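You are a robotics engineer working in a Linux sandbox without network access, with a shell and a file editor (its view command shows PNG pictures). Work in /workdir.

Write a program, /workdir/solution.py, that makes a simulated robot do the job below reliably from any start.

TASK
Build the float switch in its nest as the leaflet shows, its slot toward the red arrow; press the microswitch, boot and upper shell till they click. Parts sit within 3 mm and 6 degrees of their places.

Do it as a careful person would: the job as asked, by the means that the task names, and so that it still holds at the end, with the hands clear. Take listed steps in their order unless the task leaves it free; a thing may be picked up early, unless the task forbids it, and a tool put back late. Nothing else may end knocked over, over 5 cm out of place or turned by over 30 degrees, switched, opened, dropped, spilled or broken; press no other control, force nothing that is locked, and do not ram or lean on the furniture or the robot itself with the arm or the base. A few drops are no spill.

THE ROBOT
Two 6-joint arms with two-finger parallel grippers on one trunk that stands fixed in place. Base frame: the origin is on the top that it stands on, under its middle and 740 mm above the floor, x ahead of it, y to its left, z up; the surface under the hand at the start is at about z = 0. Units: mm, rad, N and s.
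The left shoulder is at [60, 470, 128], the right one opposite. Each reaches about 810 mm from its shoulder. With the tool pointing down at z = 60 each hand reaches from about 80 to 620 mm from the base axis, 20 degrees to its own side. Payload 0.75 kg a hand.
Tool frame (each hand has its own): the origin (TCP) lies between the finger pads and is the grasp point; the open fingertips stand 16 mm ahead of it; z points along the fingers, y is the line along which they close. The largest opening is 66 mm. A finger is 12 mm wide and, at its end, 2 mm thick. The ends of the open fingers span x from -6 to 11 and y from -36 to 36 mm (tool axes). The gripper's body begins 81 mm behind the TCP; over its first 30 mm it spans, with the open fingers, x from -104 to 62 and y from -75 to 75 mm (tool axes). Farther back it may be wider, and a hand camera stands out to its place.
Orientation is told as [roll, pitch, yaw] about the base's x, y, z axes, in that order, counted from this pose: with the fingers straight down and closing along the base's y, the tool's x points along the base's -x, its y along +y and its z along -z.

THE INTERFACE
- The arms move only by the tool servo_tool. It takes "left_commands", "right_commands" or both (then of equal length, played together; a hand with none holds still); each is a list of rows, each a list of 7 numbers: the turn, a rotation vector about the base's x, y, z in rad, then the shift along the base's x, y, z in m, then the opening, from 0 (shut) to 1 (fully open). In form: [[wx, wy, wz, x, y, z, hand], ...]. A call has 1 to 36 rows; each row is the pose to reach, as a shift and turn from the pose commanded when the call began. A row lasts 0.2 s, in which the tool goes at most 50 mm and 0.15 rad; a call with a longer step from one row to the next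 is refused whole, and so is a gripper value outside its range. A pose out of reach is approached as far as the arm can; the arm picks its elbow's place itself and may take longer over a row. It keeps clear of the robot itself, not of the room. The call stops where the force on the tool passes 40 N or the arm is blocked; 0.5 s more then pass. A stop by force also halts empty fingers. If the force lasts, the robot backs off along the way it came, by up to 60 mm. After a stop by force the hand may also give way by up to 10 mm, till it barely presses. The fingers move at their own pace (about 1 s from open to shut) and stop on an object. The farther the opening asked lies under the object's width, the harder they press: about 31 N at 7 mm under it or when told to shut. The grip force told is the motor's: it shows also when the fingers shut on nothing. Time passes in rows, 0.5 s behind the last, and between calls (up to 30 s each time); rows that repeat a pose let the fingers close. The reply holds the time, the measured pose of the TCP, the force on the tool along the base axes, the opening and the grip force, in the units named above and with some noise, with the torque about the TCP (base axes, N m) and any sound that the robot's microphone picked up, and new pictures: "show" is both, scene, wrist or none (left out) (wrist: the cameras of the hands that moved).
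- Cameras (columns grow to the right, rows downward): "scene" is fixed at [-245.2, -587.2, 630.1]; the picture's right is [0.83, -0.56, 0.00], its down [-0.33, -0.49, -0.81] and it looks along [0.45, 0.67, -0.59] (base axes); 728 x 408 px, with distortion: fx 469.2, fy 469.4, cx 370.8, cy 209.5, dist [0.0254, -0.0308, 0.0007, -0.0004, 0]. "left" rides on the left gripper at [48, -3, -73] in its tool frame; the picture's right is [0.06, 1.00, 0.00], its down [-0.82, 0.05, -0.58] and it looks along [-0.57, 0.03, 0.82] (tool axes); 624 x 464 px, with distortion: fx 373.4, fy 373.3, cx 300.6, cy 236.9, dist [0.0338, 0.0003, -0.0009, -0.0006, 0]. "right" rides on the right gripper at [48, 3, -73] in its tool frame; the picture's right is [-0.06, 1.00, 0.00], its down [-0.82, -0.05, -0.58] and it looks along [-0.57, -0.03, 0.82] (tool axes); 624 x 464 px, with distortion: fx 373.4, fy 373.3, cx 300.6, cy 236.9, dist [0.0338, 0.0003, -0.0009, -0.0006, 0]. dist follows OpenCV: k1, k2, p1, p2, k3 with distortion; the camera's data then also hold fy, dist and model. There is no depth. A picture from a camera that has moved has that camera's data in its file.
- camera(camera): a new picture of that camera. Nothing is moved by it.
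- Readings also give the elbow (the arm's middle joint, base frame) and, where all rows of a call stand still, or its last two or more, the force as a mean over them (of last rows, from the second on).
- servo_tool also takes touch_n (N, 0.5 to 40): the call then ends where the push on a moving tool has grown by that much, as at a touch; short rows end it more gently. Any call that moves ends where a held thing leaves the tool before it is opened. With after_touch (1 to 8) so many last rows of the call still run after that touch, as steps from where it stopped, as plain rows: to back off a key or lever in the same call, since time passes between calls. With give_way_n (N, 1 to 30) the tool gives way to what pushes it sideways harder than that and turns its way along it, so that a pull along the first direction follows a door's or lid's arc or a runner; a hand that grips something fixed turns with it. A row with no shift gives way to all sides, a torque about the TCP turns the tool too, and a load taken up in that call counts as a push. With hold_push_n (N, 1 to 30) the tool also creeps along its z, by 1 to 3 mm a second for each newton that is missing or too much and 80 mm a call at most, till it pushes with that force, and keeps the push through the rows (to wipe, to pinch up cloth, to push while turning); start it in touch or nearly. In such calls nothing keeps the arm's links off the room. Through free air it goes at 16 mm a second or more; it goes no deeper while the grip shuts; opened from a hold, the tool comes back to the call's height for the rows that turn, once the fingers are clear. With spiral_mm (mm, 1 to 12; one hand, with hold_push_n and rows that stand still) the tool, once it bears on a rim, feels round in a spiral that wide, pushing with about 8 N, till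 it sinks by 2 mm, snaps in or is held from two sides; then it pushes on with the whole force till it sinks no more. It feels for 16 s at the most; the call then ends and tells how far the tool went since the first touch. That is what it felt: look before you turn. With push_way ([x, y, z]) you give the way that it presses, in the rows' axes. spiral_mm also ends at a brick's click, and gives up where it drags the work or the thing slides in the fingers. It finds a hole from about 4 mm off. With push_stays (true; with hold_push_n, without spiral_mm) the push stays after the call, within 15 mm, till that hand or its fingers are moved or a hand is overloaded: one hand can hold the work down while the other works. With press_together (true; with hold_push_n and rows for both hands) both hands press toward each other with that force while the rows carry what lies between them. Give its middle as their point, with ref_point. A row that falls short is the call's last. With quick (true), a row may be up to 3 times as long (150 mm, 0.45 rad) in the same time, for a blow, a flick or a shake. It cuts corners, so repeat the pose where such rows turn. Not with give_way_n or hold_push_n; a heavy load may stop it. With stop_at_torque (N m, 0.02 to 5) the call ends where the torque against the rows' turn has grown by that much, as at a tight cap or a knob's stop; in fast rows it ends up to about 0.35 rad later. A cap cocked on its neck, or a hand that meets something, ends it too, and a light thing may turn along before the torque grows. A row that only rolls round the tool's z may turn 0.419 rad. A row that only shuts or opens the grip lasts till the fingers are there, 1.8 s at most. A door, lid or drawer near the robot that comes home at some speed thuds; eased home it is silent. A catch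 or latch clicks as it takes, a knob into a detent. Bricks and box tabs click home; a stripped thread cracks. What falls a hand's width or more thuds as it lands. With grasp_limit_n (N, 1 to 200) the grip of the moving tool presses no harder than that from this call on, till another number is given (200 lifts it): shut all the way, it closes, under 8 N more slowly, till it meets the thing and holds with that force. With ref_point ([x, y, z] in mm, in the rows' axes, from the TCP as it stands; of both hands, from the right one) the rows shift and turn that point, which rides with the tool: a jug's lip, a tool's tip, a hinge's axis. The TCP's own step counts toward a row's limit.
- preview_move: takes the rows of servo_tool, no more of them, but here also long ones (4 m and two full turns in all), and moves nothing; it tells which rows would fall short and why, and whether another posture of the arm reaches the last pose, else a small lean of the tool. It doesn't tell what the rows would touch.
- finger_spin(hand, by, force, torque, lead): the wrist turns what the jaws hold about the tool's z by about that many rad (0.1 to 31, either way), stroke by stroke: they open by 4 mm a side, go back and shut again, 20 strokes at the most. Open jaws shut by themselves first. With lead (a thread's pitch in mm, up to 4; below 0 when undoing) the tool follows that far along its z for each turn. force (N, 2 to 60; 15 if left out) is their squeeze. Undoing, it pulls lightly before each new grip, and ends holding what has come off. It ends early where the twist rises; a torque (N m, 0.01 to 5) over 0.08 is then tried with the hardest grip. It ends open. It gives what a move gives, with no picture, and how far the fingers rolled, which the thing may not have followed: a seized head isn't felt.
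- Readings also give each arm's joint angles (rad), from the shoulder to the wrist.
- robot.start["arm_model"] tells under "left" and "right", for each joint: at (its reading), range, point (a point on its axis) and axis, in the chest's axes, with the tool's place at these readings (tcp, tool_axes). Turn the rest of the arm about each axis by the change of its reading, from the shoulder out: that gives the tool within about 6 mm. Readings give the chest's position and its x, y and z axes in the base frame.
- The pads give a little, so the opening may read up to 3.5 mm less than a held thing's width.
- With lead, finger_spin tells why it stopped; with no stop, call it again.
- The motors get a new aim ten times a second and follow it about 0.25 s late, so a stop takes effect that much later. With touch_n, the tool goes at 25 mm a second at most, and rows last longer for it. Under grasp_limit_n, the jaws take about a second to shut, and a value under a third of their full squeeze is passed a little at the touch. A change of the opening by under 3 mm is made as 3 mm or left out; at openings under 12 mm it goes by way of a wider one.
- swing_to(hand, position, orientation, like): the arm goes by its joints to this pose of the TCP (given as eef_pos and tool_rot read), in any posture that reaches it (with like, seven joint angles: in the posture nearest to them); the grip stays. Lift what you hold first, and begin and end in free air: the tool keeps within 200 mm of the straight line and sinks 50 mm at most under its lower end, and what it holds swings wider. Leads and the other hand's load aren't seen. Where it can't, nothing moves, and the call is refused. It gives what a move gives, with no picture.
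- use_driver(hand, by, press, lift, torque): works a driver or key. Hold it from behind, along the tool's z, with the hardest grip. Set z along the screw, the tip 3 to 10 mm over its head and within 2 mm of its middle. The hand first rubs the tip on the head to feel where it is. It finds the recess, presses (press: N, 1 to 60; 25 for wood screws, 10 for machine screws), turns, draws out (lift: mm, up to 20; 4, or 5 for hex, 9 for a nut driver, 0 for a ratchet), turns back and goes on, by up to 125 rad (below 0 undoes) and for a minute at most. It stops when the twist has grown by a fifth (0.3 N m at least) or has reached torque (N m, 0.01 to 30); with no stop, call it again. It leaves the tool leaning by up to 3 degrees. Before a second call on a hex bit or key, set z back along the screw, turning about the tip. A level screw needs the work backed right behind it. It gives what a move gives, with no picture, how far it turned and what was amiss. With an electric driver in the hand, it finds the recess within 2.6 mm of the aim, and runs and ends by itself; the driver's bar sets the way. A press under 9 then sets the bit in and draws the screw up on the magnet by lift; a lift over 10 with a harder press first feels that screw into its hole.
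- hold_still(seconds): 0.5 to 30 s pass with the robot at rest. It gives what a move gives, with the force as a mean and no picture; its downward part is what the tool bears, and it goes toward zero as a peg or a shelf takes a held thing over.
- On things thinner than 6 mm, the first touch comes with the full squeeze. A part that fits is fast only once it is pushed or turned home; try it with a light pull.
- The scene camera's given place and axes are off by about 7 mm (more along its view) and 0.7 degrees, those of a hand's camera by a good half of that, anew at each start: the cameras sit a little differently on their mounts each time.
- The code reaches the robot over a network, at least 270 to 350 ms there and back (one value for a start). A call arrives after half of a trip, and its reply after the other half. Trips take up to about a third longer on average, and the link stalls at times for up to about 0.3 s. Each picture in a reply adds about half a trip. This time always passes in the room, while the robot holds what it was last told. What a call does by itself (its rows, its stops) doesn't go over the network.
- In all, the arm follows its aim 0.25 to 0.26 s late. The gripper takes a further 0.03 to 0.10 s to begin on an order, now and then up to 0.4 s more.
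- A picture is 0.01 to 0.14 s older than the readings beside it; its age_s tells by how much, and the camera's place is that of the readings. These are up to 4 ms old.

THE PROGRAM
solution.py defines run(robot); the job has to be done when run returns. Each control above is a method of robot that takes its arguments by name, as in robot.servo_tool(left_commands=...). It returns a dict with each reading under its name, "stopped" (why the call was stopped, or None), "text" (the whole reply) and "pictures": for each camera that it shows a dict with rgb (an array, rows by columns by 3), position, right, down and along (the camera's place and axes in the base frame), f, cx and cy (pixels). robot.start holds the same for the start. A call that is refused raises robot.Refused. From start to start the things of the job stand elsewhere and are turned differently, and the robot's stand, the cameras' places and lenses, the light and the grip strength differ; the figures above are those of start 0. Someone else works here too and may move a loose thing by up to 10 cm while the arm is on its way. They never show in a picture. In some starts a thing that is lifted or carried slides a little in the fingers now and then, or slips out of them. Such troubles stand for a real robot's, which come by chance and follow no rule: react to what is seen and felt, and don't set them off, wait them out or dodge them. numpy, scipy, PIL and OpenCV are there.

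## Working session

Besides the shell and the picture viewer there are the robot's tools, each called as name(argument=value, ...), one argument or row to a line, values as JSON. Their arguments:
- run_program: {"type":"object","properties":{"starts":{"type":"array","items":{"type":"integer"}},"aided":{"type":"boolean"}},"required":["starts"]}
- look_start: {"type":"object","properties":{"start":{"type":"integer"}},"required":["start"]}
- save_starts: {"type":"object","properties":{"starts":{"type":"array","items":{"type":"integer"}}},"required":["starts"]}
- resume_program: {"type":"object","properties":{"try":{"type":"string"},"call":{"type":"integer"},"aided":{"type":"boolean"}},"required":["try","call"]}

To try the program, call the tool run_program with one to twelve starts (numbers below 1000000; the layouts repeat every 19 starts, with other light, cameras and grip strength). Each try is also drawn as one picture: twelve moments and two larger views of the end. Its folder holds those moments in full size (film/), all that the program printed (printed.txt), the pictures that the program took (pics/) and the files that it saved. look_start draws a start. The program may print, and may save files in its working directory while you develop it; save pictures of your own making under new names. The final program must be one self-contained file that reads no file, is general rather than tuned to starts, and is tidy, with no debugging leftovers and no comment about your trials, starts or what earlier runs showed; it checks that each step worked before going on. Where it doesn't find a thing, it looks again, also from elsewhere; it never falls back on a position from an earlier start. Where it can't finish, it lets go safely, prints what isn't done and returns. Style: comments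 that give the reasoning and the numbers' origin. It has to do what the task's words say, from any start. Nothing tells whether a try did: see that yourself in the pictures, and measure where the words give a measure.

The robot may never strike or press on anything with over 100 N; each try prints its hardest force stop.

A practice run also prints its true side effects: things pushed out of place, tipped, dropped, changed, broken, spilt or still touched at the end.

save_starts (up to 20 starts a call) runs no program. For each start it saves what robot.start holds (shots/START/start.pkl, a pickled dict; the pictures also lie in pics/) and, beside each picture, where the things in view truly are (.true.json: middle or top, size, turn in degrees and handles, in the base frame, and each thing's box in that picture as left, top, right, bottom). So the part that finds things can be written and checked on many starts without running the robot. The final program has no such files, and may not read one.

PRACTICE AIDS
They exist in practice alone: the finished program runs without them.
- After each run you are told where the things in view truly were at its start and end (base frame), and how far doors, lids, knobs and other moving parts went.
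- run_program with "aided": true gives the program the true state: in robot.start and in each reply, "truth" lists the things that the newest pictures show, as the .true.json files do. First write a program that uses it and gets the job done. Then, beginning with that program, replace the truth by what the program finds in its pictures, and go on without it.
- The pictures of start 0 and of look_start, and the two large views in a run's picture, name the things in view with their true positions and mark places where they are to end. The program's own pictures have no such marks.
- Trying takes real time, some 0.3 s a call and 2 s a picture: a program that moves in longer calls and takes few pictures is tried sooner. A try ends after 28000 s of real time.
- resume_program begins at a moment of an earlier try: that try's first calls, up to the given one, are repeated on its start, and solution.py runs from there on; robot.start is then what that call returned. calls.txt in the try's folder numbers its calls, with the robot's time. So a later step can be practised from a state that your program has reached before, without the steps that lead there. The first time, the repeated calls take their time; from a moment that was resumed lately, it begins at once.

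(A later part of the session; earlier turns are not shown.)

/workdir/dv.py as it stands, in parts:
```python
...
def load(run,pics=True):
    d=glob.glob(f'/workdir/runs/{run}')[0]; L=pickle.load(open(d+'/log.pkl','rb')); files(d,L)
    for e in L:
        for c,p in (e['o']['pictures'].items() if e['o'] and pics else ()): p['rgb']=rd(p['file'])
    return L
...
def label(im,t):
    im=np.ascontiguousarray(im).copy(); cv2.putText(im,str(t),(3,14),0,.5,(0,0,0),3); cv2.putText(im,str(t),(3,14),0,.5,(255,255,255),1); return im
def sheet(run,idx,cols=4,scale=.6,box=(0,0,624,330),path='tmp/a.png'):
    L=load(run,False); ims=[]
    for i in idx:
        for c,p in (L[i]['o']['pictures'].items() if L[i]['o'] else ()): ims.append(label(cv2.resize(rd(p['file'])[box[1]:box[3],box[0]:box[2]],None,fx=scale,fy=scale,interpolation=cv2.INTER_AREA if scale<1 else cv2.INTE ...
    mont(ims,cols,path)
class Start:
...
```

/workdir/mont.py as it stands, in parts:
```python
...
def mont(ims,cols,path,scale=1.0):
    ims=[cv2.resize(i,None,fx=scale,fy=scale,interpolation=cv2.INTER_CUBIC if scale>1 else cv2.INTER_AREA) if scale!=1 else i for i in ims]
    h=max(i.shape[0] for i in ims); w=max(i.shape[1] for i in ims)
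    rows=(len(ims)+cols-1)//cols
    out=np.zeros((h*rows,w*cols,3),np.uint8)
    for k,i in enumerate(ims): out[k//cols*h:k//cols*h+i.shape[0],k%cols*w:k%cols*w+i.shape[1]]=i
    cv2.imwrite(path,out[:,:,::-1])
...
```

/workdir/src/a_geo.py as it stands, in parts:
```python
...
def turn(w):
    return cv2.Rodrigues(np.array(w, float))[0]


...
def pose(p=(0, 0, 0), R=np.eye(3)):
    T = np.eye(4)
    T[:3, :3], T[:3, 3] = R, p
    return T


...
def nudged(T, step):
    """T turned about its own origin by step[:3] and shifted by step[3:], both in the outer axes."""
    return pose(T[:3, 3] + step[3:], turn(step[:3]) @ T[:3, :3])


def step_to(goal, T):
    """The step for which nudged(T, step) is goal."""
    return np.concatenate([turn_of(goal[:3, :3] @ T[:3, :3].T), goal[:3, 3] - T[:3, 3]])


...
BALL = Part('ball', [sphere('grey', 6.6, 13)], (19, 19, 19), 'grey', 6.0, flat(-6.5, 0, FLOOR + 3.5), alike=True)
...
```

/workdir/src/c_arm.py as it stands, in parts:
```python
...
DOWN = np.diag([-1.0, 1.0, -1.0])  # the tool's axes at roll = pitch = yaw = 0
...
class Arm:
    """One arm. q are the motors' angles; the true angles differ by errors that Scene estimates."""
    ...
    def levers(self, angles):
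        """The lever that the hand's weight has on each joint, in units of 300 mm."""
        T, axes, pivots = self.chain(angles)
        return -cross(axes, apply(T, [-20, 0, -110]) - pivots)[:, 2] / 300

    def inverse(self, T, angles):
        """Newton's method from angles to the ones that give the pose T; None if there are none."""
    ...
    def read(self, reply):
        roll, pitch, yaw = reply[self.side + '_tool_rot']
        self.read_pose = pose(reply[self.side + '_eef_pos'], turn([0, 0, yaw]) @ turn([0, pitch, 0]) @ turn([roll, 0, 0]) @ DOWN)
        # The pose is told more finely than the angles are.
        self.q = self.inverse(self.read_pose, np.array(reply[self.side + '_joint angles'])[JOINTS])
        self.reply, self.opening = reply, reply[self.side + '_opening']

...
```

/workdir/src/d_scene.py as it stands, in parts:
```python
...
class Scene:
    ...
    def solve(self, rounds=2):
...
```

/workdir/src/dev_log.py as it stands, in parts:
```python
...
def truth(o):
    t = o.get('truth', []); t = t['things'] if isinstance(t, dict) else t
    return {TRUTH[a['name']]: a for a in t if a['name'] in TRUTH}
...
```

```bash
cd /workdir && cat src/dev_log.py src/x_data.py dv.py t1.py
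```

```text
import pickle, time, traceback, copy
np.set_printoptions(linewidth=220, suppress=True, precision=1)
class Logged:
    def __init__(s, robot):
        s._r, s.start, s.Refused, s.log, s.tag = robot, robot.start, robot.Refused, [], ''
        s.log.append(dict(name='start', kw={}, o=s.strip(robot.start), tag=''))
    def strip(s, o):
        o = dict(o); o['pictures'] = {k: {a: b for a, b in p.items() if a != 'rgb'} for k, p in o.get('pictures', {}).items()}; return o
    def __getattr__(s, name):
        def call(**kw):
            e = dict(name=name, kw=copy.deepcopy(kw), o=None, tag=s.tag); s.log.append(e)
            o = getattr(s._r, name)(**kw); e['o'] = s.strip(o); s.last = o; return o
        return call
    def save(s): pickle.dump(s.log, open('log.pkl', 'wb'))
TRUTH = {'lower float shell': LOWER, 'ballast weight': WEIGHT, 'ball cage': CAGE, 'steel ball': BALL, 'microswitch': SWITCH, 'cable boot': BOOT, 'upper float shell': UPPER}
def truth(o):
    t = o.get('truth', []); t = t['things'] if isinstance(t, dict) else t
    return {TRUTH[a['name']]: a for a in t if a['name'] in TRUTH}
_follow = Arm.follow
def follow(self, path, look=False, free=True):
    lag = self.lag.copy(); q0 = self.q
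    r = _follow(self, path, look, free)
    steps = np.diff(np.vstack([q0, *path]), axis=0)
    if hasattr(self.robot, 'log'): self.robot.log[-1]['move'] = dict(side=self.side, q0=q0, goal=path[-1], q=self.q, lag=lag, ways=np.sign(steps[-1]) * (abs(steps).sum(0) > .0006), last=steps[-1], n=len(path), free=free)
    return r
Arm.follow = follow
def arc(arm, T):
    q = arm.solve(T)
    if q is None: return False
    n = int(1.3*max(abs(q-arm.q).max()/.1, norm(T[:3,3]-arm.tool()[:3,3])/25))+1; s = np.arange(1,n+1)/n; s = s-.1*np.sin(2*np.pi*s)
    arm.follow([arm.q+(q-arm.q)*k for k in s], look=True); return True
def look(arm):
    v = View(arm); v.cover(); return v
def aim(arm, point, dist, R):
    return pose(point - R @ (arm.camera_mount()[:3,3] + dist*np.array([-.28,0,.96])), R)
def run(robot):
    robot = Logged(robot)
    try: data(robot)
    except Exception: traceback.print_exc()
    robot.save()
def data(robot):
    arms = [Arm(robot, s) for s in ('left', 'right')]; scene = Scene(arms); tr = truth(robot.start); nest = None
    def station(arm, y, pitch):
        R = tool_turn(0, (0, np.radians(pitch))); return pose(np.array([250, arm.sign*y, 480]) + 200*R[:,2], R)
    park = {a: a.solve(station(a, 360, 0)) for a in arms}
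    for a in arms: a.swing(park[a]); print(a.reply['text'][-300:], 1000*(a.q-park[a]))
    for a in arms:
        robot.tag = 'fingers'
        for op in (30, 66):
            a.jaws(op, look=True); f = scene.sight_fingers(look(a)); scene.solve(); print('fingers', a.opening, round(f.score,2), a.errors[9:12])
        robot.tag = 'survey'; views = []
        for y, ps in ((260, (-8, 4, 16, 28)), (90, (28, 16, 4, -8))):
            for p in ps:
                if arc(a, station(a, y, p)): views.append(look(a)); tr.update(truth(a.reply))
                else: print('no', y, p)
        def find(v):
            f = search(v.picture, v.colours(), v.camera(), NEST, [np.eye(4)], v.picture.covered, lambda x, y: x < 400, 8.0)
            if not f: return 0, None, v
            e = EdgeFit(v.picture, v.picture.lab(), NEST.mesh, inv(v.camera()) @ f[0][1])
            e.slide(8); e.refine(e.T, np.diag([.08]*3+[10, 10, 20])**2, (8, 6, 4, 3, 2, 1.5, 1, 1)); print('  nest', round(f[0][0],2), round(e.score,2), round(e.share,2), f[0][1][:3,3])
            return f[0][0]*e.score, e, v
        s, e, v = max((find(v) for v in views), key=lambda r: r[0])
        if s > .15:
            if nest is None:
                W = v.camera() @ e.T; nest = Thing(NEST, flat(W[0,3], W[1,3], 8, np.arctan2(W[1,0], W[0,0])))
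            scene.add(v, nest, e); scene.solve(4)
        if nest is not None:
          robot.tag = 'nest'
          for yaw, lx, ly, d in ((0,0,0,230),(50,0,20,200),(100,15,0,200),(100,0,0,170),(0,0,-20,200),(-50,0,0,170),(0,-20,0,190)):
            for extra in (0, 10, 20, 30):
                T = aim(a, nest.pose[:3,3], d, tool_turn(-a.sign*np.radians(yaw), np.radians([-a.sign*(lx+extra), ly])))
                if a.solve(T, spare=.03) is not None:
                    arc(a, T); s, e, v = find(look(a))
                    if s > .15: scene.add(v, nest, e); scene.solve(3); print(yaw, extra, 1000*a.errors[:6], a.errors[9:12], 1000*a.errors[12:], 1000*v.slop)
                    break
        for part, t in tr.items():
            p = np.array(t['centre'], float)
            if a.sign*p[1] < 0: continue
            robot.tag = 'part ' + part.name
            for ly in (0, 10, 20, 30, 40):
                T = aim(a, p, 150, tool_turn(0, (0, np.radians(ly))))
                if a.solve(T, spare=.02) is not None:
                    a.go(raised(a.tool(), 150-a.tool()[2,3])) if a.tool()[2,3] < 130 else 0
                    arc(a, raised(T, 50)); a.go(T, look=True); break
        robot.tag = 'park'; a.go(raised(a.tool(), 60)); arc(a, station(a, 360, 0))
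import sys,glob,os,pickle,time
from mont import mont,plot
def source(*names): return ''.join(open(f'/workdir/src/{n}.py').read() for n in names)
CORE=sorted(os.path.basename(f)[:-3] for f in glob.glob('/workdir/src/[a-h]_*.py'))
exec(compile(source(*CORE,'dev_log'),'core','exec'))
def files(d,L):
    fs={c:sorted(glob.glob(f'{d}/pics/*_{c}.png'),key=lambda f:int(os.path.basename(f).split('_')[0])) for c in ('left','right','scene')}
    for i,e in enumerate(L):
        e['i']=i
        for c,p in (e['o']['pictures'].items() if e['o'] else ()): p['file']=fs[c].pop(0)
def rd(f): return np.ascontiguousarray(cv2.imread(f)[:,:,::-1])
def load(run,pics=True):
    d=glob.glob(f'/workdir/runs/{run}')[0]; L=pickle.load(open(d+'/log.pkl','rb')); files(d,L)
    for e in L:
        for c,p in (e['o']['pictures'].items() if e['o'] and pics else ()): p['rgb']=rd(p['file'])
    return L
def draw(pic,items,scale=3,box=None,pad=12):
    pts=[pic.project(apply(T,m.edges_seen(T)[0])) for m,T in items]
    if box is None:
        a=np.vstack(pts); box=np.r_[np.maximum(a.min(0)-pad,0),np.minimum(a.max(0)+pad,pic.size)].astype(int)
    box=np.array(box); im=cv2.resize(pic.rgb[box[1]:box[3],box[0]:box[2]],None,fx=scale,fy=scale,interpolation=cv2.INTER_CUBIC)
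    for k,p in enumerate(pts):
        for u in (p-box[:2]+.5)*scale-.5: cv2.circle(im,tuple(int(v) for v in np.round(u*16)),int(5+3*scale),[(255,0,255),(0,90,255),(255,0,0)][k%3],-1,cv2.LINE_AA,4)
    return im
def label(im,t):
    im=np.ascontiguousarray(im).copy(); cv2.putText(im,str(t),(3,14),0,.5,(0,0,0),3); cv2.putText(im,str(t),(3,14),0,.5,(255,255,255),1); return im
def sheet(run,idx,cols=4,scale=.6,box=(0,0,624,330),path='tmp/a.png'):
    L=load(run,False); ims=[]
    for i in idx:
        for c,p in (L[i]['o']['pictures'].items() if L[i]['o'] else ()): ims.append(label(cv2.resize(rd(p['file'])[box[1]:box[3],box[0]:box[2]],None,fx=scale,fy=scale,interpolation=cv2.INTER_AREA if scale<1 else cv2.INTER_CUBIC),f"{i}{c[0]} {L[i]['tag']}"))
    mont(ims,cols,path)
class Start:
    def __init__(s,L): s.start=L[0]['o']
import sys,json,pickle,time
exec(open('src/a_geo.py').read()+open('src/b_pic.py').read())
from mont import mont
np.set_printoptions(linewidth=200,suppress=True,precision=1)
R0=np.diag([-1.,1,-1])
from scipy.spatial.transform import Rotation as Rot
def draw(pic,items,scale=3,box=None,pad=12):
    pts=[pic.project(apply(T,m.edges_seen(T)[0])) for m,T in items]; a=np.vstack(pts)
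    if box is None: box=np.r_[np.maximum(a.min(0)-pad,0),np.minimum(a.max(0)+pad,pic.size)].astype(int)
    im=cv2.resize(pic.rgb[box[1]:box[3],box[0]:box[2]],None,fx=scale,fy=scale,interpolation=cv2.INTER_CUBIC)
    for k,p in enumerate(pts):
        for u in (p-box[:2]+.5)*scale-.5: cv2.circle(im,tuple(int(v) for v in np.round(u*16)),int(6+3*scale),[(255,0,255),(0,90,255),(255,0,0)][k%3],-1,cv2.LINE_AA,4)
    return im
names={'lower float shell':LOWER,'ballast weight':WEIGHT,'ball cage':CAGE,'steel ball':BALL,'microswitch':SWITCH,'cable boot':BOOT,'upper float shell':UPPER}
if __name__=='__main__':
  ims=[]
  for k in range(int(sys.argv[1]),int(sys.argv[2])):
    st=pickle.load(open(f'shots/{k}/start.pkl','rb'))
    for h in ('left','right'):
        d=st['pictures'][h]; pic=Picture(d); cam=pose(d['position'],squared_up([d['right'],d['down'],d['along']]))
        tool=pose(st[h+'_eef_pos'],Rot.from_euler('xyz',st[h+'_tool_rot']).as_matrix()@R0)
        pic.paint(pic.covered,Mesh(finger_shape(66,-50),9),inv(cam)@tool,18)
        col=pic.colours(pic.table_tone()); lab=pic.lab(); mask=pic.covered.copy(); items=[]; line=[]
        tr={names[t['name']]:t['box'] for t in json.load(open(f'shots/{k}/pics/000_{h}.true.json'))['things'] if 'box' in t and t['name'] in names}
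        for part in (NEST,UPPER,LOWER,BOOT,SWITCH,CAGE,WEIGHT,BALL):
            t0=time.time(); rests=resting_poses(part)[1:2] if part is SWITCH else resting_poses(part,True)
            f=search(pic,col,cam,part,rests,mask,lambda x,y:(x>-50)&(x<440))
            sc,es,ok=-1,0,False
            if f:
                sc,W=f[0]; T=inv(cam)@W; e=EdgeFit(pic,lab,part.mesh,T)
                if len(e.points)>10:
                    e.slide(4); e.refine(e.T,np.diag([.05]*3+[5,5,12])**2,(4,3,2,2,1.5,1,1)); es=e.score
                u=pic.project(apply(T,part.middle)); b=tr.get(part); ok=b is not None and b[0]<u[0]<b[2] and b[1]<u[1]<b[3]
                if sc>.35 and es>0: items.append((part.mesh,e.T))
                if sc>.35 and es>.3: pic.paint(mask,part.mesh,e.T,3)
            if sc>.25 or part in tr: line.append(f"{part.name[:5]}{'+' if ok else '?' if part is NEST else '-' if part in tr else 'X'}{sc:.2f}/{es:.2f}({time.time()-t0:.1f}s)")
        print(k,h[0],' '.join(line))
        im=draw(pic,items,1,np.array([0,0,624,330])) if items else pic.rgb[:330].copy()
        cs,_=cv2.findContours(pic.covered,cv2.RETR_LIST,cv2.CHAIN_APPROX_NONE); cv2.drawContours(im,cs,-1,(255,255,0)); ims.append(im)
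  mont(ims[:12],3,'tmp/a.png')
```

```bash
cd /workdir && ls runs tmp | head -80; ls runs/008_start11; cat shots/0/pics/000_scene.true.json | head -c 2500; python3 -c "
from dv import *
L=load('008_start11',False)
for e in L: print(e['i'],e['name'],e['tag'],list(e['o']['pictures']) if e['o'] else None, round(e['o']['clock'],1))
" | head -80
```

```text
runs:
002_start0
003_start0
004_start0
004_start19
005_start0
006_start0
007_start1
008_start11
008_start13
008_start16
008_start4

tmp:
a.png
b.png
fm_left.npy
fm_right.npy
lower.pkl
lower2.pkl
m0.png
m1.png
m2.png
m3.png
nest.pkl
obs_004_start0.pkl
obs_004_start19.pkl
rec_004_start0.pkl
calls.txt
film
film.png
log.pkl
pics
printed.txt
solution.py
{"time_s": 0.0, "things": [{"name": "lower float shell", "centre": [295.0, 298.0, 8.0], "size": [110.0, 58.0, 15.0], "yaw": 148.0, "tilt": 0, "foot_top_z": [0.0, 15.0], "box": [336, 155, 380, 172]}, {"name": "ballast weight", "centre": [144.0, 75.0, 12.0], "size": [18.0, 36.0, 24.0], "yaw": -133.0, "tilt": 0, "foot_top_z": [0.0, 24.0], "box": [345, 220, 363, 235]}, {"name": "ball cage", "centre": [314.0, 195.0, 11.0], "size": [39.0, 28.0, 22.0], "yaw": 143.0, "tilt": 0, "foot_top_z": [0.0, 22.0], "box": [379, 171, 396, 185]}, {"name": "steel ball", "centre": [375.0, 87.0, 10.0], "size": [19.0, 19.0, 19.0], "yaw": 2.0, "tilt": 0, "foot_top_z": [0.0, 19.0], "box": [431, 186, 439, 195]}, {"name": "microswitch", "centre": [116.0, -96.0, 6.0], "size": [12.0, 28.0, 20.0], "yaw": -163.0, "tilt": 90, "foot_top_z": [0.0, 12.0], "box": [382, 275, 400, 292]}, {"name": "cable boot", "centre": [152.0, -3.0, 11.0], "size": [36.0, 20.0, 22.0], "yaw": -58.0, "tilt": 0, "foot_top_z": [0.0, 22.0], "box": [368, 238, 391, 253]}, {"name": "upper float shell", "centre": [128.0, -251.0, 16.0], "size":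 [110.0, 58.0, 31.0], "yaw": -153.0, "tilt": 0, "foot_top_z": [0.0, 31.0], "box": [424, 300, 481, 371]}, {"name": "float switch leaflet", "centre": [545.0, 31.0, 133.0], "size": [420.0, 193.0, 265.0], "yaw": -92.0, "tilt": 0, "foot_top_z": [0.0, 265.0], "box": [420, 56, 631, 234]}]}0 start  ['scene', 'right', 'left'] 0.0
1 swing_to  [] 2.0
2 swing_to  [] 3.3
3 servo_tool fingers ['left'] 5.0
4 servo_tool fingers ['left'] 6.9
5 servo_tool survey ['left'] 9.7
6 servo_tool survey ['left'] 11.9
7 servo_tool survey ['left'] 14.1
8 servo_tool survey ['left'] 16.2
9 servo_tool survey ['left'] 19.6
10 servo_tool survey ['left'] 21.8
11 servo_tool survey ['left'] 24.0
12 servo_tool survey ['left'] 26.1
13 servo_tool part weight ['left'] 30.2
14 servo_tool part weight ['left'] 32.6
15 servo_tool part cage [] 35.2
16 servo_tool part cage ['left'] 38.5
17 servo_tool part cage ['left'] 40.8
18 servo_tool park [] 43.2
19 servo_tool park ['left'] 47.2
20 servo_tool fingers ['right'] 49.0
21 servo_tool fingers ['right'] 51.0
22 servo_tool survey ['right'] 53.9
23 servo_tool survey ['right'] 56.1
24 servo_tool survey ['right'] 58.3
25 servo_tool survey ['right'] 60.5
26 servo_tool survey ['right'] 63.9
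27 servo_tool survey ['right'] 66.1
28 servo_tool survey ['right'] 68.3
29 servo_tool survey ['right'] 70.6
30 servo_tool nest ['right'] 75.5
31 servo_tool nest ['right'] 80.2
32 servo_tool nest ['right'] 84.6
33 servo_tool nest ['right'] 87.1
34 servo_tool nest ['right'] 94.6
35 servo_tool nest ['right'] 98.4
36 servo_tool nest ['right'] 102.6
37 servo_tool part lower shell [] 104.9
38 servo_tool part lower shell ['right'] 107.7
39 servo_tool part lower shell ['right'] 110.1
40 servo_tool part ball [] 112.7
41 servo_tool part ball ['right'] 115.3
42 servo_tool part ball ['right'] 117.7
43 servo_tool part microswitch [] 120.1
44 servo_tool part microswitch ['right'] 123.0
45 servo_tool part microswitch ['right'] 125.4
46 servo_tool part boot [] 127.9
47 servo_tool part boot ['right'] 131.2
48 servo_tool part boot ['right'] 133.6
49 servo_tool part upper shell [] 136.2
50 servo_tool part upper shell ['right'] 140.5
51 servo_tool part upper shell ['right'] 142.9
52 servo_tool park [] 145.3
53 servo_tool park ['right'] 150.3
```

View /workdir/start0/pics/000_scene.png

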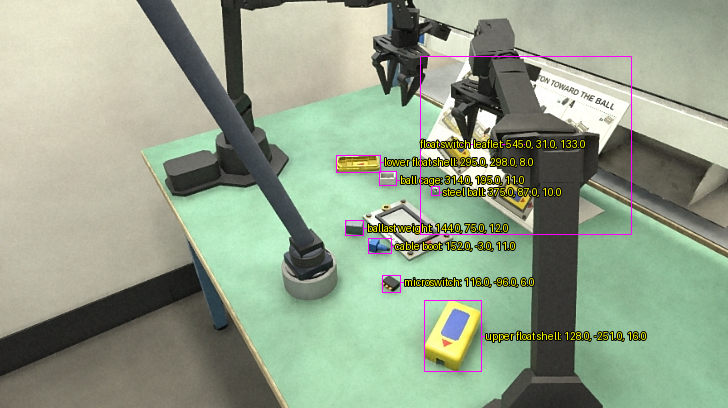

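```bash
cd /workdir && python3 -c "
import json,glob
for k in range(19):
    d={}
    for f in glob.glob(f'shots/{k}/pics/*.true.json'):
        for t in json.load(open(f))['things']: d[t['name']]=t
    order=['lower float shell','ballast weight','ball cage','steel ball','microswitch','cable boot','upper float shell','float switch leaflet']
    print(k,' '.join('%s(%d,%d,%d|%d)'%(n.split()[-1][:4] if 'shell' not in n else n[:3],*d[n]['centre'],d[n]['yaw']) if n in d else n[:4]+'?' for n in order))
"; python3 -c "
from dv import *
sheet('008_start11',list(range(5,13))+list(range(22,30)),4,.6,(0,0,624,464))
"; cat runs/008_start11/calls.txt | head -5; python3 -c "
from dv import *
L=load('008_start11',False); print(L[5]['o']['text']); print(L[1]['o']['text']); print(L[5]['o'].keys())"
```

```text
0 low(295,298,8|148) weig(144,75,12|-133) cage(314,195,11|143) ball(375,87,10|2) micr(116,-96,6|-163) boot(152,-3,11|-58) upp(128,-251,16|-153) leaf(545,31,133|-92)
1 low(175,84,8|126) weig(378,-30,12|-66) cage(406,-93,11|-73) ball(271,194,10|-48) micr(331,-82,6|-173) boot(385,-174,11|-142) upp(187,-126,16|168) leaf(551,114,133|-87)
2 low(163,131,8|163) weig(331,133,12|69) cage(384,-2,11|170) ball(387,108,10|152) micr(203,-174,6|-58) boot(334,-78,11|28) upp(151,-15,16|141) leaf(597,36,133|-97)
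3 low(186,217,8|-5) weig(343,218,12|102) cage(292,-98,11|-76) ball(390,95,10|155) micr(201,-254,6|-25) boot(161,110,11|-155) upp(129,-140,16|23) leaf(555,128,133|-91)
4 low(123,303,8|132) weig(159,69,12|-96) cage(101,14,11|-25) ball(112,119,10|-90) micr(297,172,6|-12) boot(305,-72,11|11) upp(136,-179,16|-126) leaf(463,142,133|-94)
5 low(295,279,8|-170) weig(374,136,12|-28) cage(214,91,11|-31) ball(386,7,10|-131) micr(338,-135,6|36) boot(159,-56,11|-161) upp(310,-263,16|-174) leaf(588,-107,133|-78)
6 low(348,206,8|-123) weig(305,331,12|-49) cage(363,34,11|-113) ball(64,123,10|35) micr(101,-39,6|-109) boot(384,-25,11|-14) upp(265,-179,16|-170) leaf(535,4,133|-87)
7 low(290,196,8|-32) weig(133,75,12|165) cage(398,-122,11|40) ball(172,18,10|2) micr(309,-178,6|96) boot(341,-285,11|-140) upp(120,-162,16|43) leaf(572,-145,133|-85)
8 low(42,141,8|5) weig(294,206,12|-115) cage(186,86,11|4) ball(84,14,10|72) micr(310,66,6|-160) boot(270,-236,11|-159) upp(120,-204,16|109) leaf(486,42,133|-78)
9 low(145,45,8|-118) weig(376,31,12|-86) cage(214,262,11|88) ball(300,192,10|-111) micr(346,191,6|77) boot(99,-68,11|42) upp(184,-235,16|151) leaf(587,-62,133|-96)
10 low(207,284,8|-179) weig(267,185,12|-66) cage(346,153,11|79) ball(388,37,10|15) micr(287,-148,6|18) boot(250,-235,11|112) upp(360,-155,16|-84) leaf(532,-81,133|-93)
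11 low(340,-69,8|88) weig(198,7,12|65) cage(271,161,11|-5) ball(255,-90,18|-41) micr(145,-157,6|176) boot(230,-302,11|-107) upp(10,-135,16|-96) leaf(534,-91,133|-100)
12 low(282,369,8|-102) weig(367,237,12|157) cage(384,-17,11|-72) ball(400,305,10|92) micr(214,31,6|-135) boot(189,-27,11|-143) upp(195,-125,16|-69) leaf(585,138,133|-96)
13 low(248,84,8|-90) weig(314,61,12|101) cage(87,54,11|55) ball(253,102,14|179) micr(211,-194,6|-108) boot(266,-245,11|17) upp(115,-125,16|31) leaf(509,-82,133|-72)
14 low(264,173,8|109) weig(388,3,12|-12) cage(400,-200,11|49) ball(310,-255,10|37) micr(227,-383,6|54) boot(385,-369,11|-137) upp(96,-124,16|23) leaf(574,-166,133|-95)
15 low(182,200,8|89) weig(324,132,12|-50) cage(169,82,11|-36) ball(291,56,18|118) micr(408,92,6|127) boot(212,-176,11|-89) upp(323,-158,16|-114) leaf(572,74,133|-89)
16 low(250,221,8|-29) weig(276,306,12|-81) cage(197,18,11|86) ball(292,197,22|171) micr(311,-116,6|-88) boot(297,-308,11|-102) upp(202,-93,16|150) leaf(453,147,133|-91)
17 low(213,216,8|12) weig(89,114,12|152) cage(303,-188,11|-96) ball(51,239,10|-28) micr(366,88,6|-5) boot(403,-308,11|135) upp(147,-100,16|-48) leaf(544,-7,133|-102)
18 low(219,170,8|-172) weig(404,231,12|-7) cage(197,0,11|178) ball(240,102,10|-131) micr(407,23,6|-178) boot(254,-131,11|170) upp(168,-97,16|-69) leaf(565,43,133|-90)
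1 2.0 s swing_to
2 3.3 s swing_to
3 5.0 s servo_tool
4 6.9 s servo_tool
5 9.7 s servo_tool
clock: 9.7
left_eef_pos: [278.2, 259.4, 275.5]
left_tool_rot: [0.014, -0.125, -0.002]
left_force: [-1.2, 3.8, -5.6]
left_torque: [-0.3, -0.15, -0.04]
left_opening: 66.0
left_grip_force: 0.0
left_joint angles: [0.834, -0.227, 0.0, 1.665, -0.101, 1.63, 0.822]
left_elbow: [54.0, 477.0, 434.0]
right_eef_pos: [251.6, -357.9, 274.8]
right_tool_rot: [-0.016, 0.019, 0.0]
right_force: [5.5, 4.6, 3.5]
right_torque: [-0.11, 0.21, -0.02]
right_opening: 66.0
right_grip_force: 0.1
right_joint angles: [0.532, -0.424, 0.0, 1.833, -0.002, 1.759, 0.531]
right_elbow: [-0.0, -504.8, 426.0]
left joints allow a turn about the tool's z of: [3.84, -2.094]
chest position: [0.1, -0.0, 128.0]
chest axes: [[1.0, 0.0, 0.0], [0.0, 1.0, 0.0], [0.0, 0.0, 1.0]]
clock: 2.0
left_eef_pos: [252.8, 357.5, 275.8]
left_tool_rot: [0.007, 0.011, -0.001]
left_force: [5.8, -4.6, 5.1]
left_torque: [-0.11, -0.09, -0.01]
left_opening: 66.0
left_grip_force: 0.0
left_joint angles: [0.529, -0.426, 0.0, 1.829, 0.0, 1.752, 0.525]
left_elbow: [-0.0, 505.1, 425.9]
right_eef_pos: [300.4, -290.9, 289.1]
right_tool_rot: [-0.004, 0.007, 0.001]
right_force: [2.9, 2.5, 3.6]
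right_torque: [-0.22, 0.21, -0.01]
right_opening: 66.0
right_grip_force: 0.1
right_joint angles: [0.639, -0.175, 0.0, 1.56, 0.002, 1.765, 0.637]
right_elbow: [64.9, -466.0, 433.8]
chest position: [0.1, -0.0, 128.0]
chest axes: [[1.0, 0.0001, 0.0], [-0.0001, 1.0, 0.0], [0.0, 0.0, 1.0]]
dict_keys(['stopped', 'text', 'clock', 'left_eef_pos', 'left_tool_rot', 'left_force', 'left_torque', 'left_opening', 'left_grip_force', 'left_joint angles', 'left_elbow', 'right_eef_pos', 'right_tool_rot', 'right_force', 'right_torque', 'right_opening', 'right_grip_force', 'right_joint angles', 'right_elbow', "left joints allow a turn about the tool's z of", 'chest position', 'chest axes', 'truth', 'pictures'])
```

View /workdir/tmp/a.png

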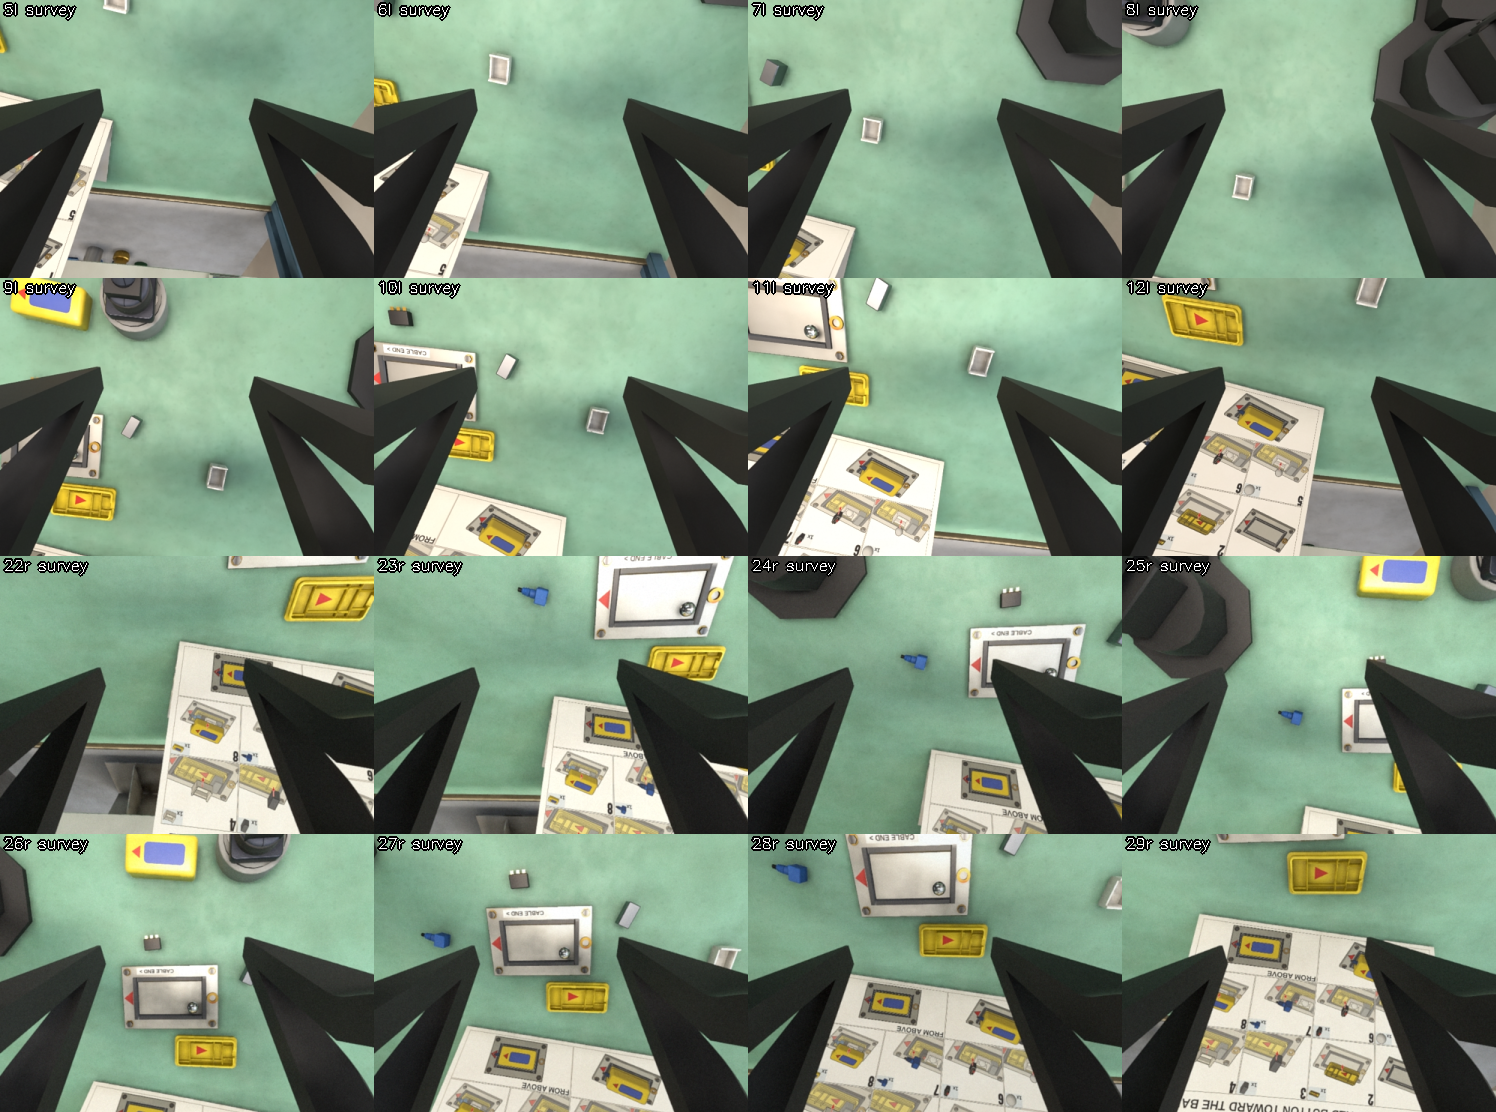

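```bash
cd /workdir && cat > t2.py <<'E'
from dv import *
rows={}
for run in ('008_start11','008_start13','008_start16','008_start4'):
    L=load(run,False)
    st=dict(L[0]['o']); arms={s:Arm(Start(L),s) for s in ('left','right')}
    for e in L:
        m=e.get('move')
        if not m: continue
        a=arms[m['side']]; lev=a.levers(m['goal'])
        cmd=m['lag'][:,0]+m['lag'][:,1]*lev+m['lag'][:,2]*m['ways']
        need=cmd+m['goal']-m['q']
        rows.setdefault((run,m['side']),[]).append((lev,m['ways'],need,m['goal']-m['q'],m['goal'],m['last']))
print(arms['left'].limits, arms['right'].limits)
for k,r in rows.items():
    lev,w,need,err,g,last=map(np.array,zip(*r)); out=[]
    for j in range(6):
        ok=w[:,j]!=0; A=np.c_[np.ones(ok.sum()),lev[ok,j],w[ok,j]]
        x=np.linalg.solve(A.T@A+np.diag([1e-3,1e-2,1e-3]),A.T@need[ok,j]); out.append('%5.1f %5.1f %5.1f (%.1f|%.1f)'%(*(1000*x),1000*np.std(need[ok,j]-A@x),1000*np.sqrt(np.mean(err[4:,j]**2))))
    print(k[0][4:],k[1][0],len(r),' | '.join(out))
E
python3 t2.py
```

```text
[[-1.   1.3]
 [-1.7  1.1]
 [ 0.5  3. ]
 [-1.5  1.5]
 [ 0.3  2.1]
 [-3.   3. ]] [[-1.   1.3]
 [-1.7  1.1]
 [ 0.5  3. ]
 [-1.5  1.5]
 [ 0.3  2.1]
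 [-3.   3. ]]
start11 l 15  -0.2   0.0   2.5 (1.2|1.2) |   7.2 -19.0  16.2 (3.5|5.4) |   2.7  -8.2   5.8 (3.6|4.8) |   1.9 -43.2   1.7 (1.8|2.6) |  -0.5  -6.3   3.7 (2.5|3.4) |   1.0  -0.0   1.7 (1.6|1.9)
start11 r 32  -0.1   0.0   2.7 (1.5|1.4) |   4.0 -16.9  15.5 (3.4|4.3) |   4.7 -11.7   6.4 (2.2|2.7) |   1.0  -9.2   2.5 (1.8|2.0) |   1.2  -4.8   4.1 (2.0|2.6) |  -0.9 -20.2   2.3 (2.6|2.9)
start13 l 29   0.2   0.0   2.7 (1.1|1.3) |  -3.4 -11.7  18.2 (4.3|5.6) |  24.9 -32.5   3.0 (4.8|6.3) |   1.2  -2.1   3.0 (1.6|1.9) |   0.4   7.7   4.1 (4.3|5.4) |   0.0 -14.3   2.1 (2.9|3.9)
start13 r 26   0.1   0.0   2.3 (1.7|1.8) |  -1.4 -12.2  15.4 (3.3|4.6) |  -1.8  -3.2   9.5 (3.2|3.3) |   1.1 -29.9   3.0 (1.8|2.4) |  -0.2 -11.9   3.0 (2.9|3.8) |   0.4  -9.5   2.0 (2.1|2.5)
start16 l 29  -0.7   0.0   2.1 (2.8|3.5) |   1.8 -15.6  16.1 (4.3|5.8) |  13.3 -18.3   5.5 (6.4|7.7) |   1.3 -25.1   3.6 (1.5|2.4) |  -1.2  35.3   4.1 (4.2|5.4) |   0.1  -3.2   2.7 (3.1|4.1)
start16 r 26  -1.0   0.0   1.9 (1.9|2.0) |   4.5 -16.4  17.5 (4.9|6.7) | -22.0  15.8   6.4 (4.0|5.1) |   1.5 -19.5   2.9 (1.6|2.3) |   1.2 -25.1   2.8 (2.8|3.9) |  -0.5 -12.7   1.6 (2.4|2.8)
start4 l 31  -0.3   0.0   1.4 (2.4|3.3) |   3.6 -14.8  15.6 (5.5|6.4) |   8.6 -18.0   6.6 (5.6|6.4) |   2.0 -21.4   2.2 (1.7|2.3) |   1.9  12.1   1.7 (3.1|3.7) |   0.1  -0.2   2.6 (4.0|4.6)
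start4 r 22   0.8   0.0   3.1 (2.1|2.1) |  -1.3 -14.0  14.6 (5.6|7.1) |  43.0 -45.9   5.0 (5.5|8.2) |   1.2 -13.8   2.1 (1.5|1.9) |  -1.6  20.0   3.2 (3.4|4.2) |   0.5  -6.1   2.7 (2.8|2.9)
```

```bash
cd /workdir && cat > t3.py <<'E'
from dv import *
ims=[]
for run in ('008_start11','008_start13','008_start16','008_start4'):
    L=load(run); n=0; row=[]
    for e in L:
        if not e['o'] or not e['o']['pictures'] or e['i']==0: continue
        t=truth(e['o']).get(BALL)
        if t is None or 'box' not in t: continue
        for c,p in e['o']['pictures'].items():
            b=np.array(t['box']); c0=((b[:2]+b[2:])/2); r=max(b[2:]-b[:2])*.9
            if c0[1]>190 or c0[1]<10 or c0[0]<10 or c0[0]>610: continue
            im=cv2.warpAffine(p['rgb'],np.array([[90/r,0,90-c0[0]*90/r],[0,90/r,90-c0[1]*90/r]]),(180,180),flags=cv2.INTER_CUBIC)
            row.append((r,label(im,f"{run[9:]}:{e['i']}")))
    row.sort(key=lambda x:x[0]); idx=np.linspace(0,len(row)-1,8).round().astype(int); ims+=[row[i][1] for i in idx]
mont(ims,8,'tmp/a.png')
E
python3 t3.py
```

```text
Traceback (most recent call last):
  File "/workdir/t3.py", line 14, in <module>
    row.sort(key=lambda x:x[0]); idx=np.linspace(0,len(row)-1,8).round().astype(int); ims+=[row[i][1] for i in idx]
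                                                                                            ~~~^^^
IndexError: list index out of range
```

View /workdir/tmp/a.png

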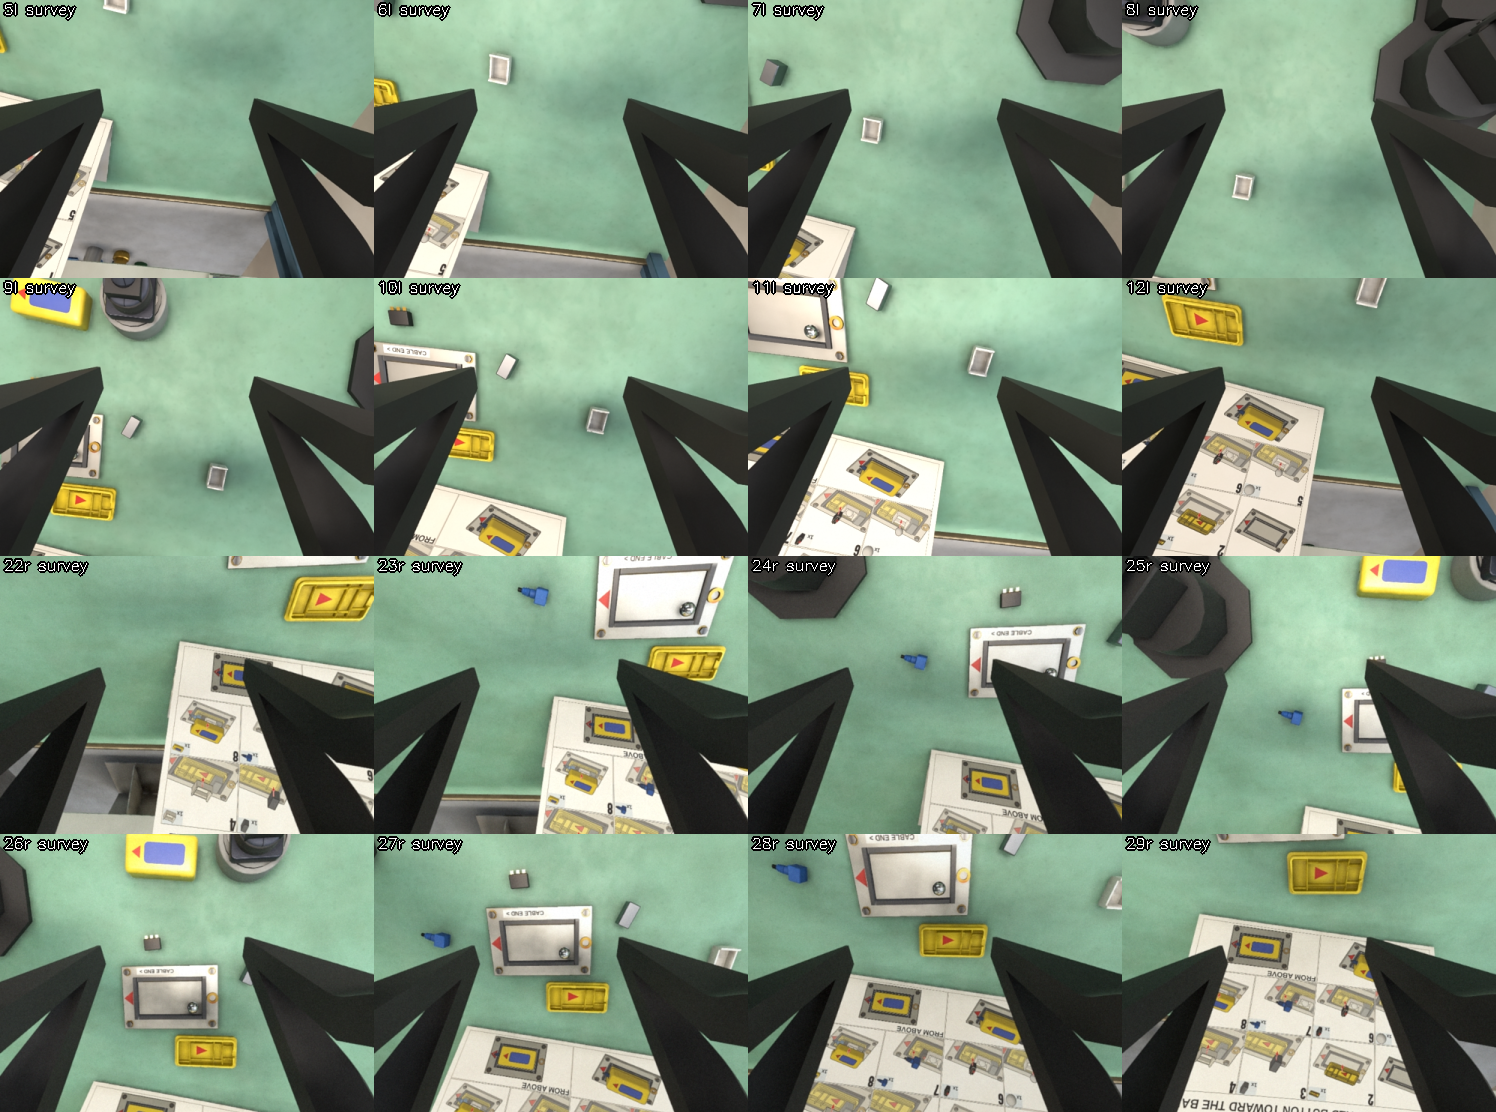

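```bash
cd /workdir && cat > t2.py <<'E'
from dv import *
for hyp in 'AB':
  print(hyp); pool=[]
  for run in ('008_start11','008_start13','008_start16','008_start4'):
    L=load(run,False); arms={s:Arm(Start(L),s) for s in ('left','right')}; cmd={}; rows={}
    for e in L[1:]:
        if e['name']=='swing_to':
            s=e['kw']['hand']; a=arms[s]; a.read(e['o']); r,p,y=e['kw']['orientation']
            req=pose(e['kw']['position'],turn([0,0,y])@turn([0,p,0])@turn([r,0,0])@DOWN)
            cmd[s]=req if hyp=='A' else a.read_pose
            if hyp=='A' and run=='008_start11': print(step_to(a.read_pose,req)*[1000,1000,1000,1,1,1])
        for s in arms:
            if s+'_commands' in e['kw']:
                R=np.array(e['kw'][s+'_commands'])[:,:6]*[1,1,1,1000,1000,1000]; Ts=[nudged(cmd[s],r) for r in R]; cmd[s]=Ts[-1]
                m=e.get('move')
                if m:
                    a=arms[s]; c=a.inverse(Ts[-2],m['goal'])
                    rows.setdefault(s,[]).append((a.levers(m['goal']),m['ways'],c-m['q'],m['goal'],m['last']))
    for k,r in rows.items():
        lev,w,need,g,last=map(np.array,zip(*r)); out=[]; pool+=r
        for j in range(6):
            ok=w[:,j]!=0; A=np.c_[np.ones(ok.sum()),lev[ok,j],w[ok,j]]
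            x=np.linalg.solve(A.T@A+np.diag([1e-1,1e-2,1e-3]),A.T@need[ok,j]); out.append('%5.1f %5.1f %5.1f (%.1f)'%(*(1000*x),1000*np.std(need[ok,j]-A@x)))
        print(run[4:],k[0],len(r),' | '.join(out))
  pickle.dump(pool,open(f'tmp/pool{hyp}.pkl','wb'))
E
python3 t2.py
```

```text
A
[ 7.  11.  -1.   2.8 -2.5 -4.2]
[-14.   19.    2.1   2.2   3.   -4.3]
start11 l 15  -0.2   0.0   2.5 (1.2) |   6.2 -18.3  16.1 (3.5) |   0.7  -6.2   5.8 (3.6) |   1.9 -43.0   1.7 (1.8) |  -0.5  -6.4   3.7 (2.5) |   1.0  -0.0   1.7 (1.6)
start11 r 32  -0.1   0.0   2.7 (1.5) |   3.7 -16.7  15.5 (3.4) |   2.7  -9.6   6.4 (2.2) |   1.0  -9.1   2.5 (1.8) |   1.2  -4.8   4.1 (2.0) |  -0.9 -20.3   2.3 (2.6)
start13 l 29   0.2   0.0   2.7 (1.1) |  -3.1 -11.9  18.2 (4.3) |  12.0 -19.7   3.1 (4.9) |   1.2  -2.1   3.0 (1.6) |   0.4   7.7   4.1 (4.3) |   0.0 -14.3   2.1 (2.9)
start13 r 26   0.1   0.0   2.3 (1.7) |  -1.2 -12.4  15.4 (3.3) |  -0.7  -4.3   9.5 (3.2) |   1.1 -29.9   3.0 (1.8) |  -0.2 -11.9   3.0 (2.9) |   0.4  -9.5   2.0 (2.1)
start16 l 29  -0.7   0.0   2.1 (2.8) |   1.7 -15.5  16.1 (4.3) |   5.2 -10.1   5.5 (6.5) |   1.3 -25.1   3.6 (1.5) |  -1.2  35.3   4.1 (4.2) |   0.1  -3.2   2.7 (3.1)
start16 r 26  -1.0   0.0   1.9 (1.9) |   4.2 -16.2  17.5 (4.9) |  -8.1   1.9   6.4 (4.1) |   1.5 -19.4   2.9 (1.6) |   1.2 -25.0   2.8 (2.8) |  -0.5 -12.7   1.6 (2.4)
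start4 l 31  -0.3   0.0   1.4 (2.4) |   3.4 -14.7  15.6 (5.5) |   3.5 -12.8   6.7 (5.6) |   2.0 -21.4   2.2 (1.7) |   1.9  12.2   1.7 (3.1) |   0.1  -0.2   2.6 (4.0)
start4 r 22   0.8   0.0   3.1 (2.1) |  -1.2 -14.0  14.6 (5.6) |  19.4 -22.6   5.2 (5.7) |   1.2 -13.7   2.1 (1.5) |  -1.6  19.9   3.2 (3.4) |   0.5  -6.1   2.7 (2.8)
B
start11 l 15  -4.1   0.0   1.2 (2.7) |  18.3 -12.4  16.1 (3.9) |  -4.4 -11.7   3.7 (8.4) |   6.6 -40.7   0.6 (3.5) |   2.0 -11.7   0.7 (3.9) |  -5.2   0.0   1.0 (3.2)
start11 r 32  -3.3   0.0   1.8 (7.5) |  25.1 -11.5  15.5 (4.9) |   1.3 -28.7   6.2 (10.8) |   6.1  98.8   5.6 (11.4) |  14.8 -65.9   1.5 (9.5) |  -8.9 -78.7  -2.0 (14.6)
start13 l 29  -4.8   0.0   2.9 (5.6) |   7.3  -1.3  19.3 (6.9) |  57.9 -92.3   3.4 (16.0) |   7.4 150.8   7.3 (10.8) |  16.7  58.3   3.7 (10.9) |  -4.2 -75.8  -0.8 (12.0)
start13 r 26  -4.1   0.0   2.6 (6.4) |  15.2  -5.1  15.9 (6.4) | -33.5   8.5  14.0 (12.3) |   6.3  99.6   7.5 (8.5) |  14.7 -115.7   1.3 (8.7) |  -5.9  14.3  -0.2 (9.6)
start16 l 29  -7.5   0.0   1.7 (5.2) |  17.3  -6.2  17.3 (9.3) |  -9.7 -21.1   8.9 (17.4) |   5.9  74.4   6.2 (5.9) |  12.4 -48.1   5.2 (10.0) |  -8.5  33.9   0.0 (7.4)
start16 r 26  -5.1   0.0   0.1 (3.8) |  19.0  -8.9  18.2 (7.0) |   5.5 -31.0  10.4 (14.8) |   2.3  90.4   3.5 (10.1) |  11.2 -47.8   3.2 (9.5) |  -8.2 -109.5  -2.9 (9.7)
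start4 l 31 -13.8   0.0   3.1 (6.7) |  29.7 -18.3  16.9 (5.9) | -18.3  -4.5   9.2 (8.6) |   7.9  56.0   4.7 (6.6) |   8.8 -41.5   2.2 (8.3) | -13.4 -23.5   2.3 (10.9)
start4 r 22  -3.6   0.0   3.2 (5.6) |   8.4  -3.4  16.2 (10.1) |  72.6 -99.4   8.4 (18.7) |   7.5  92.9   5.7 (9.0) |  10.5 146.1   4.9 (10.6) |  -7.4  -6.8   0.2 (7.9)
```

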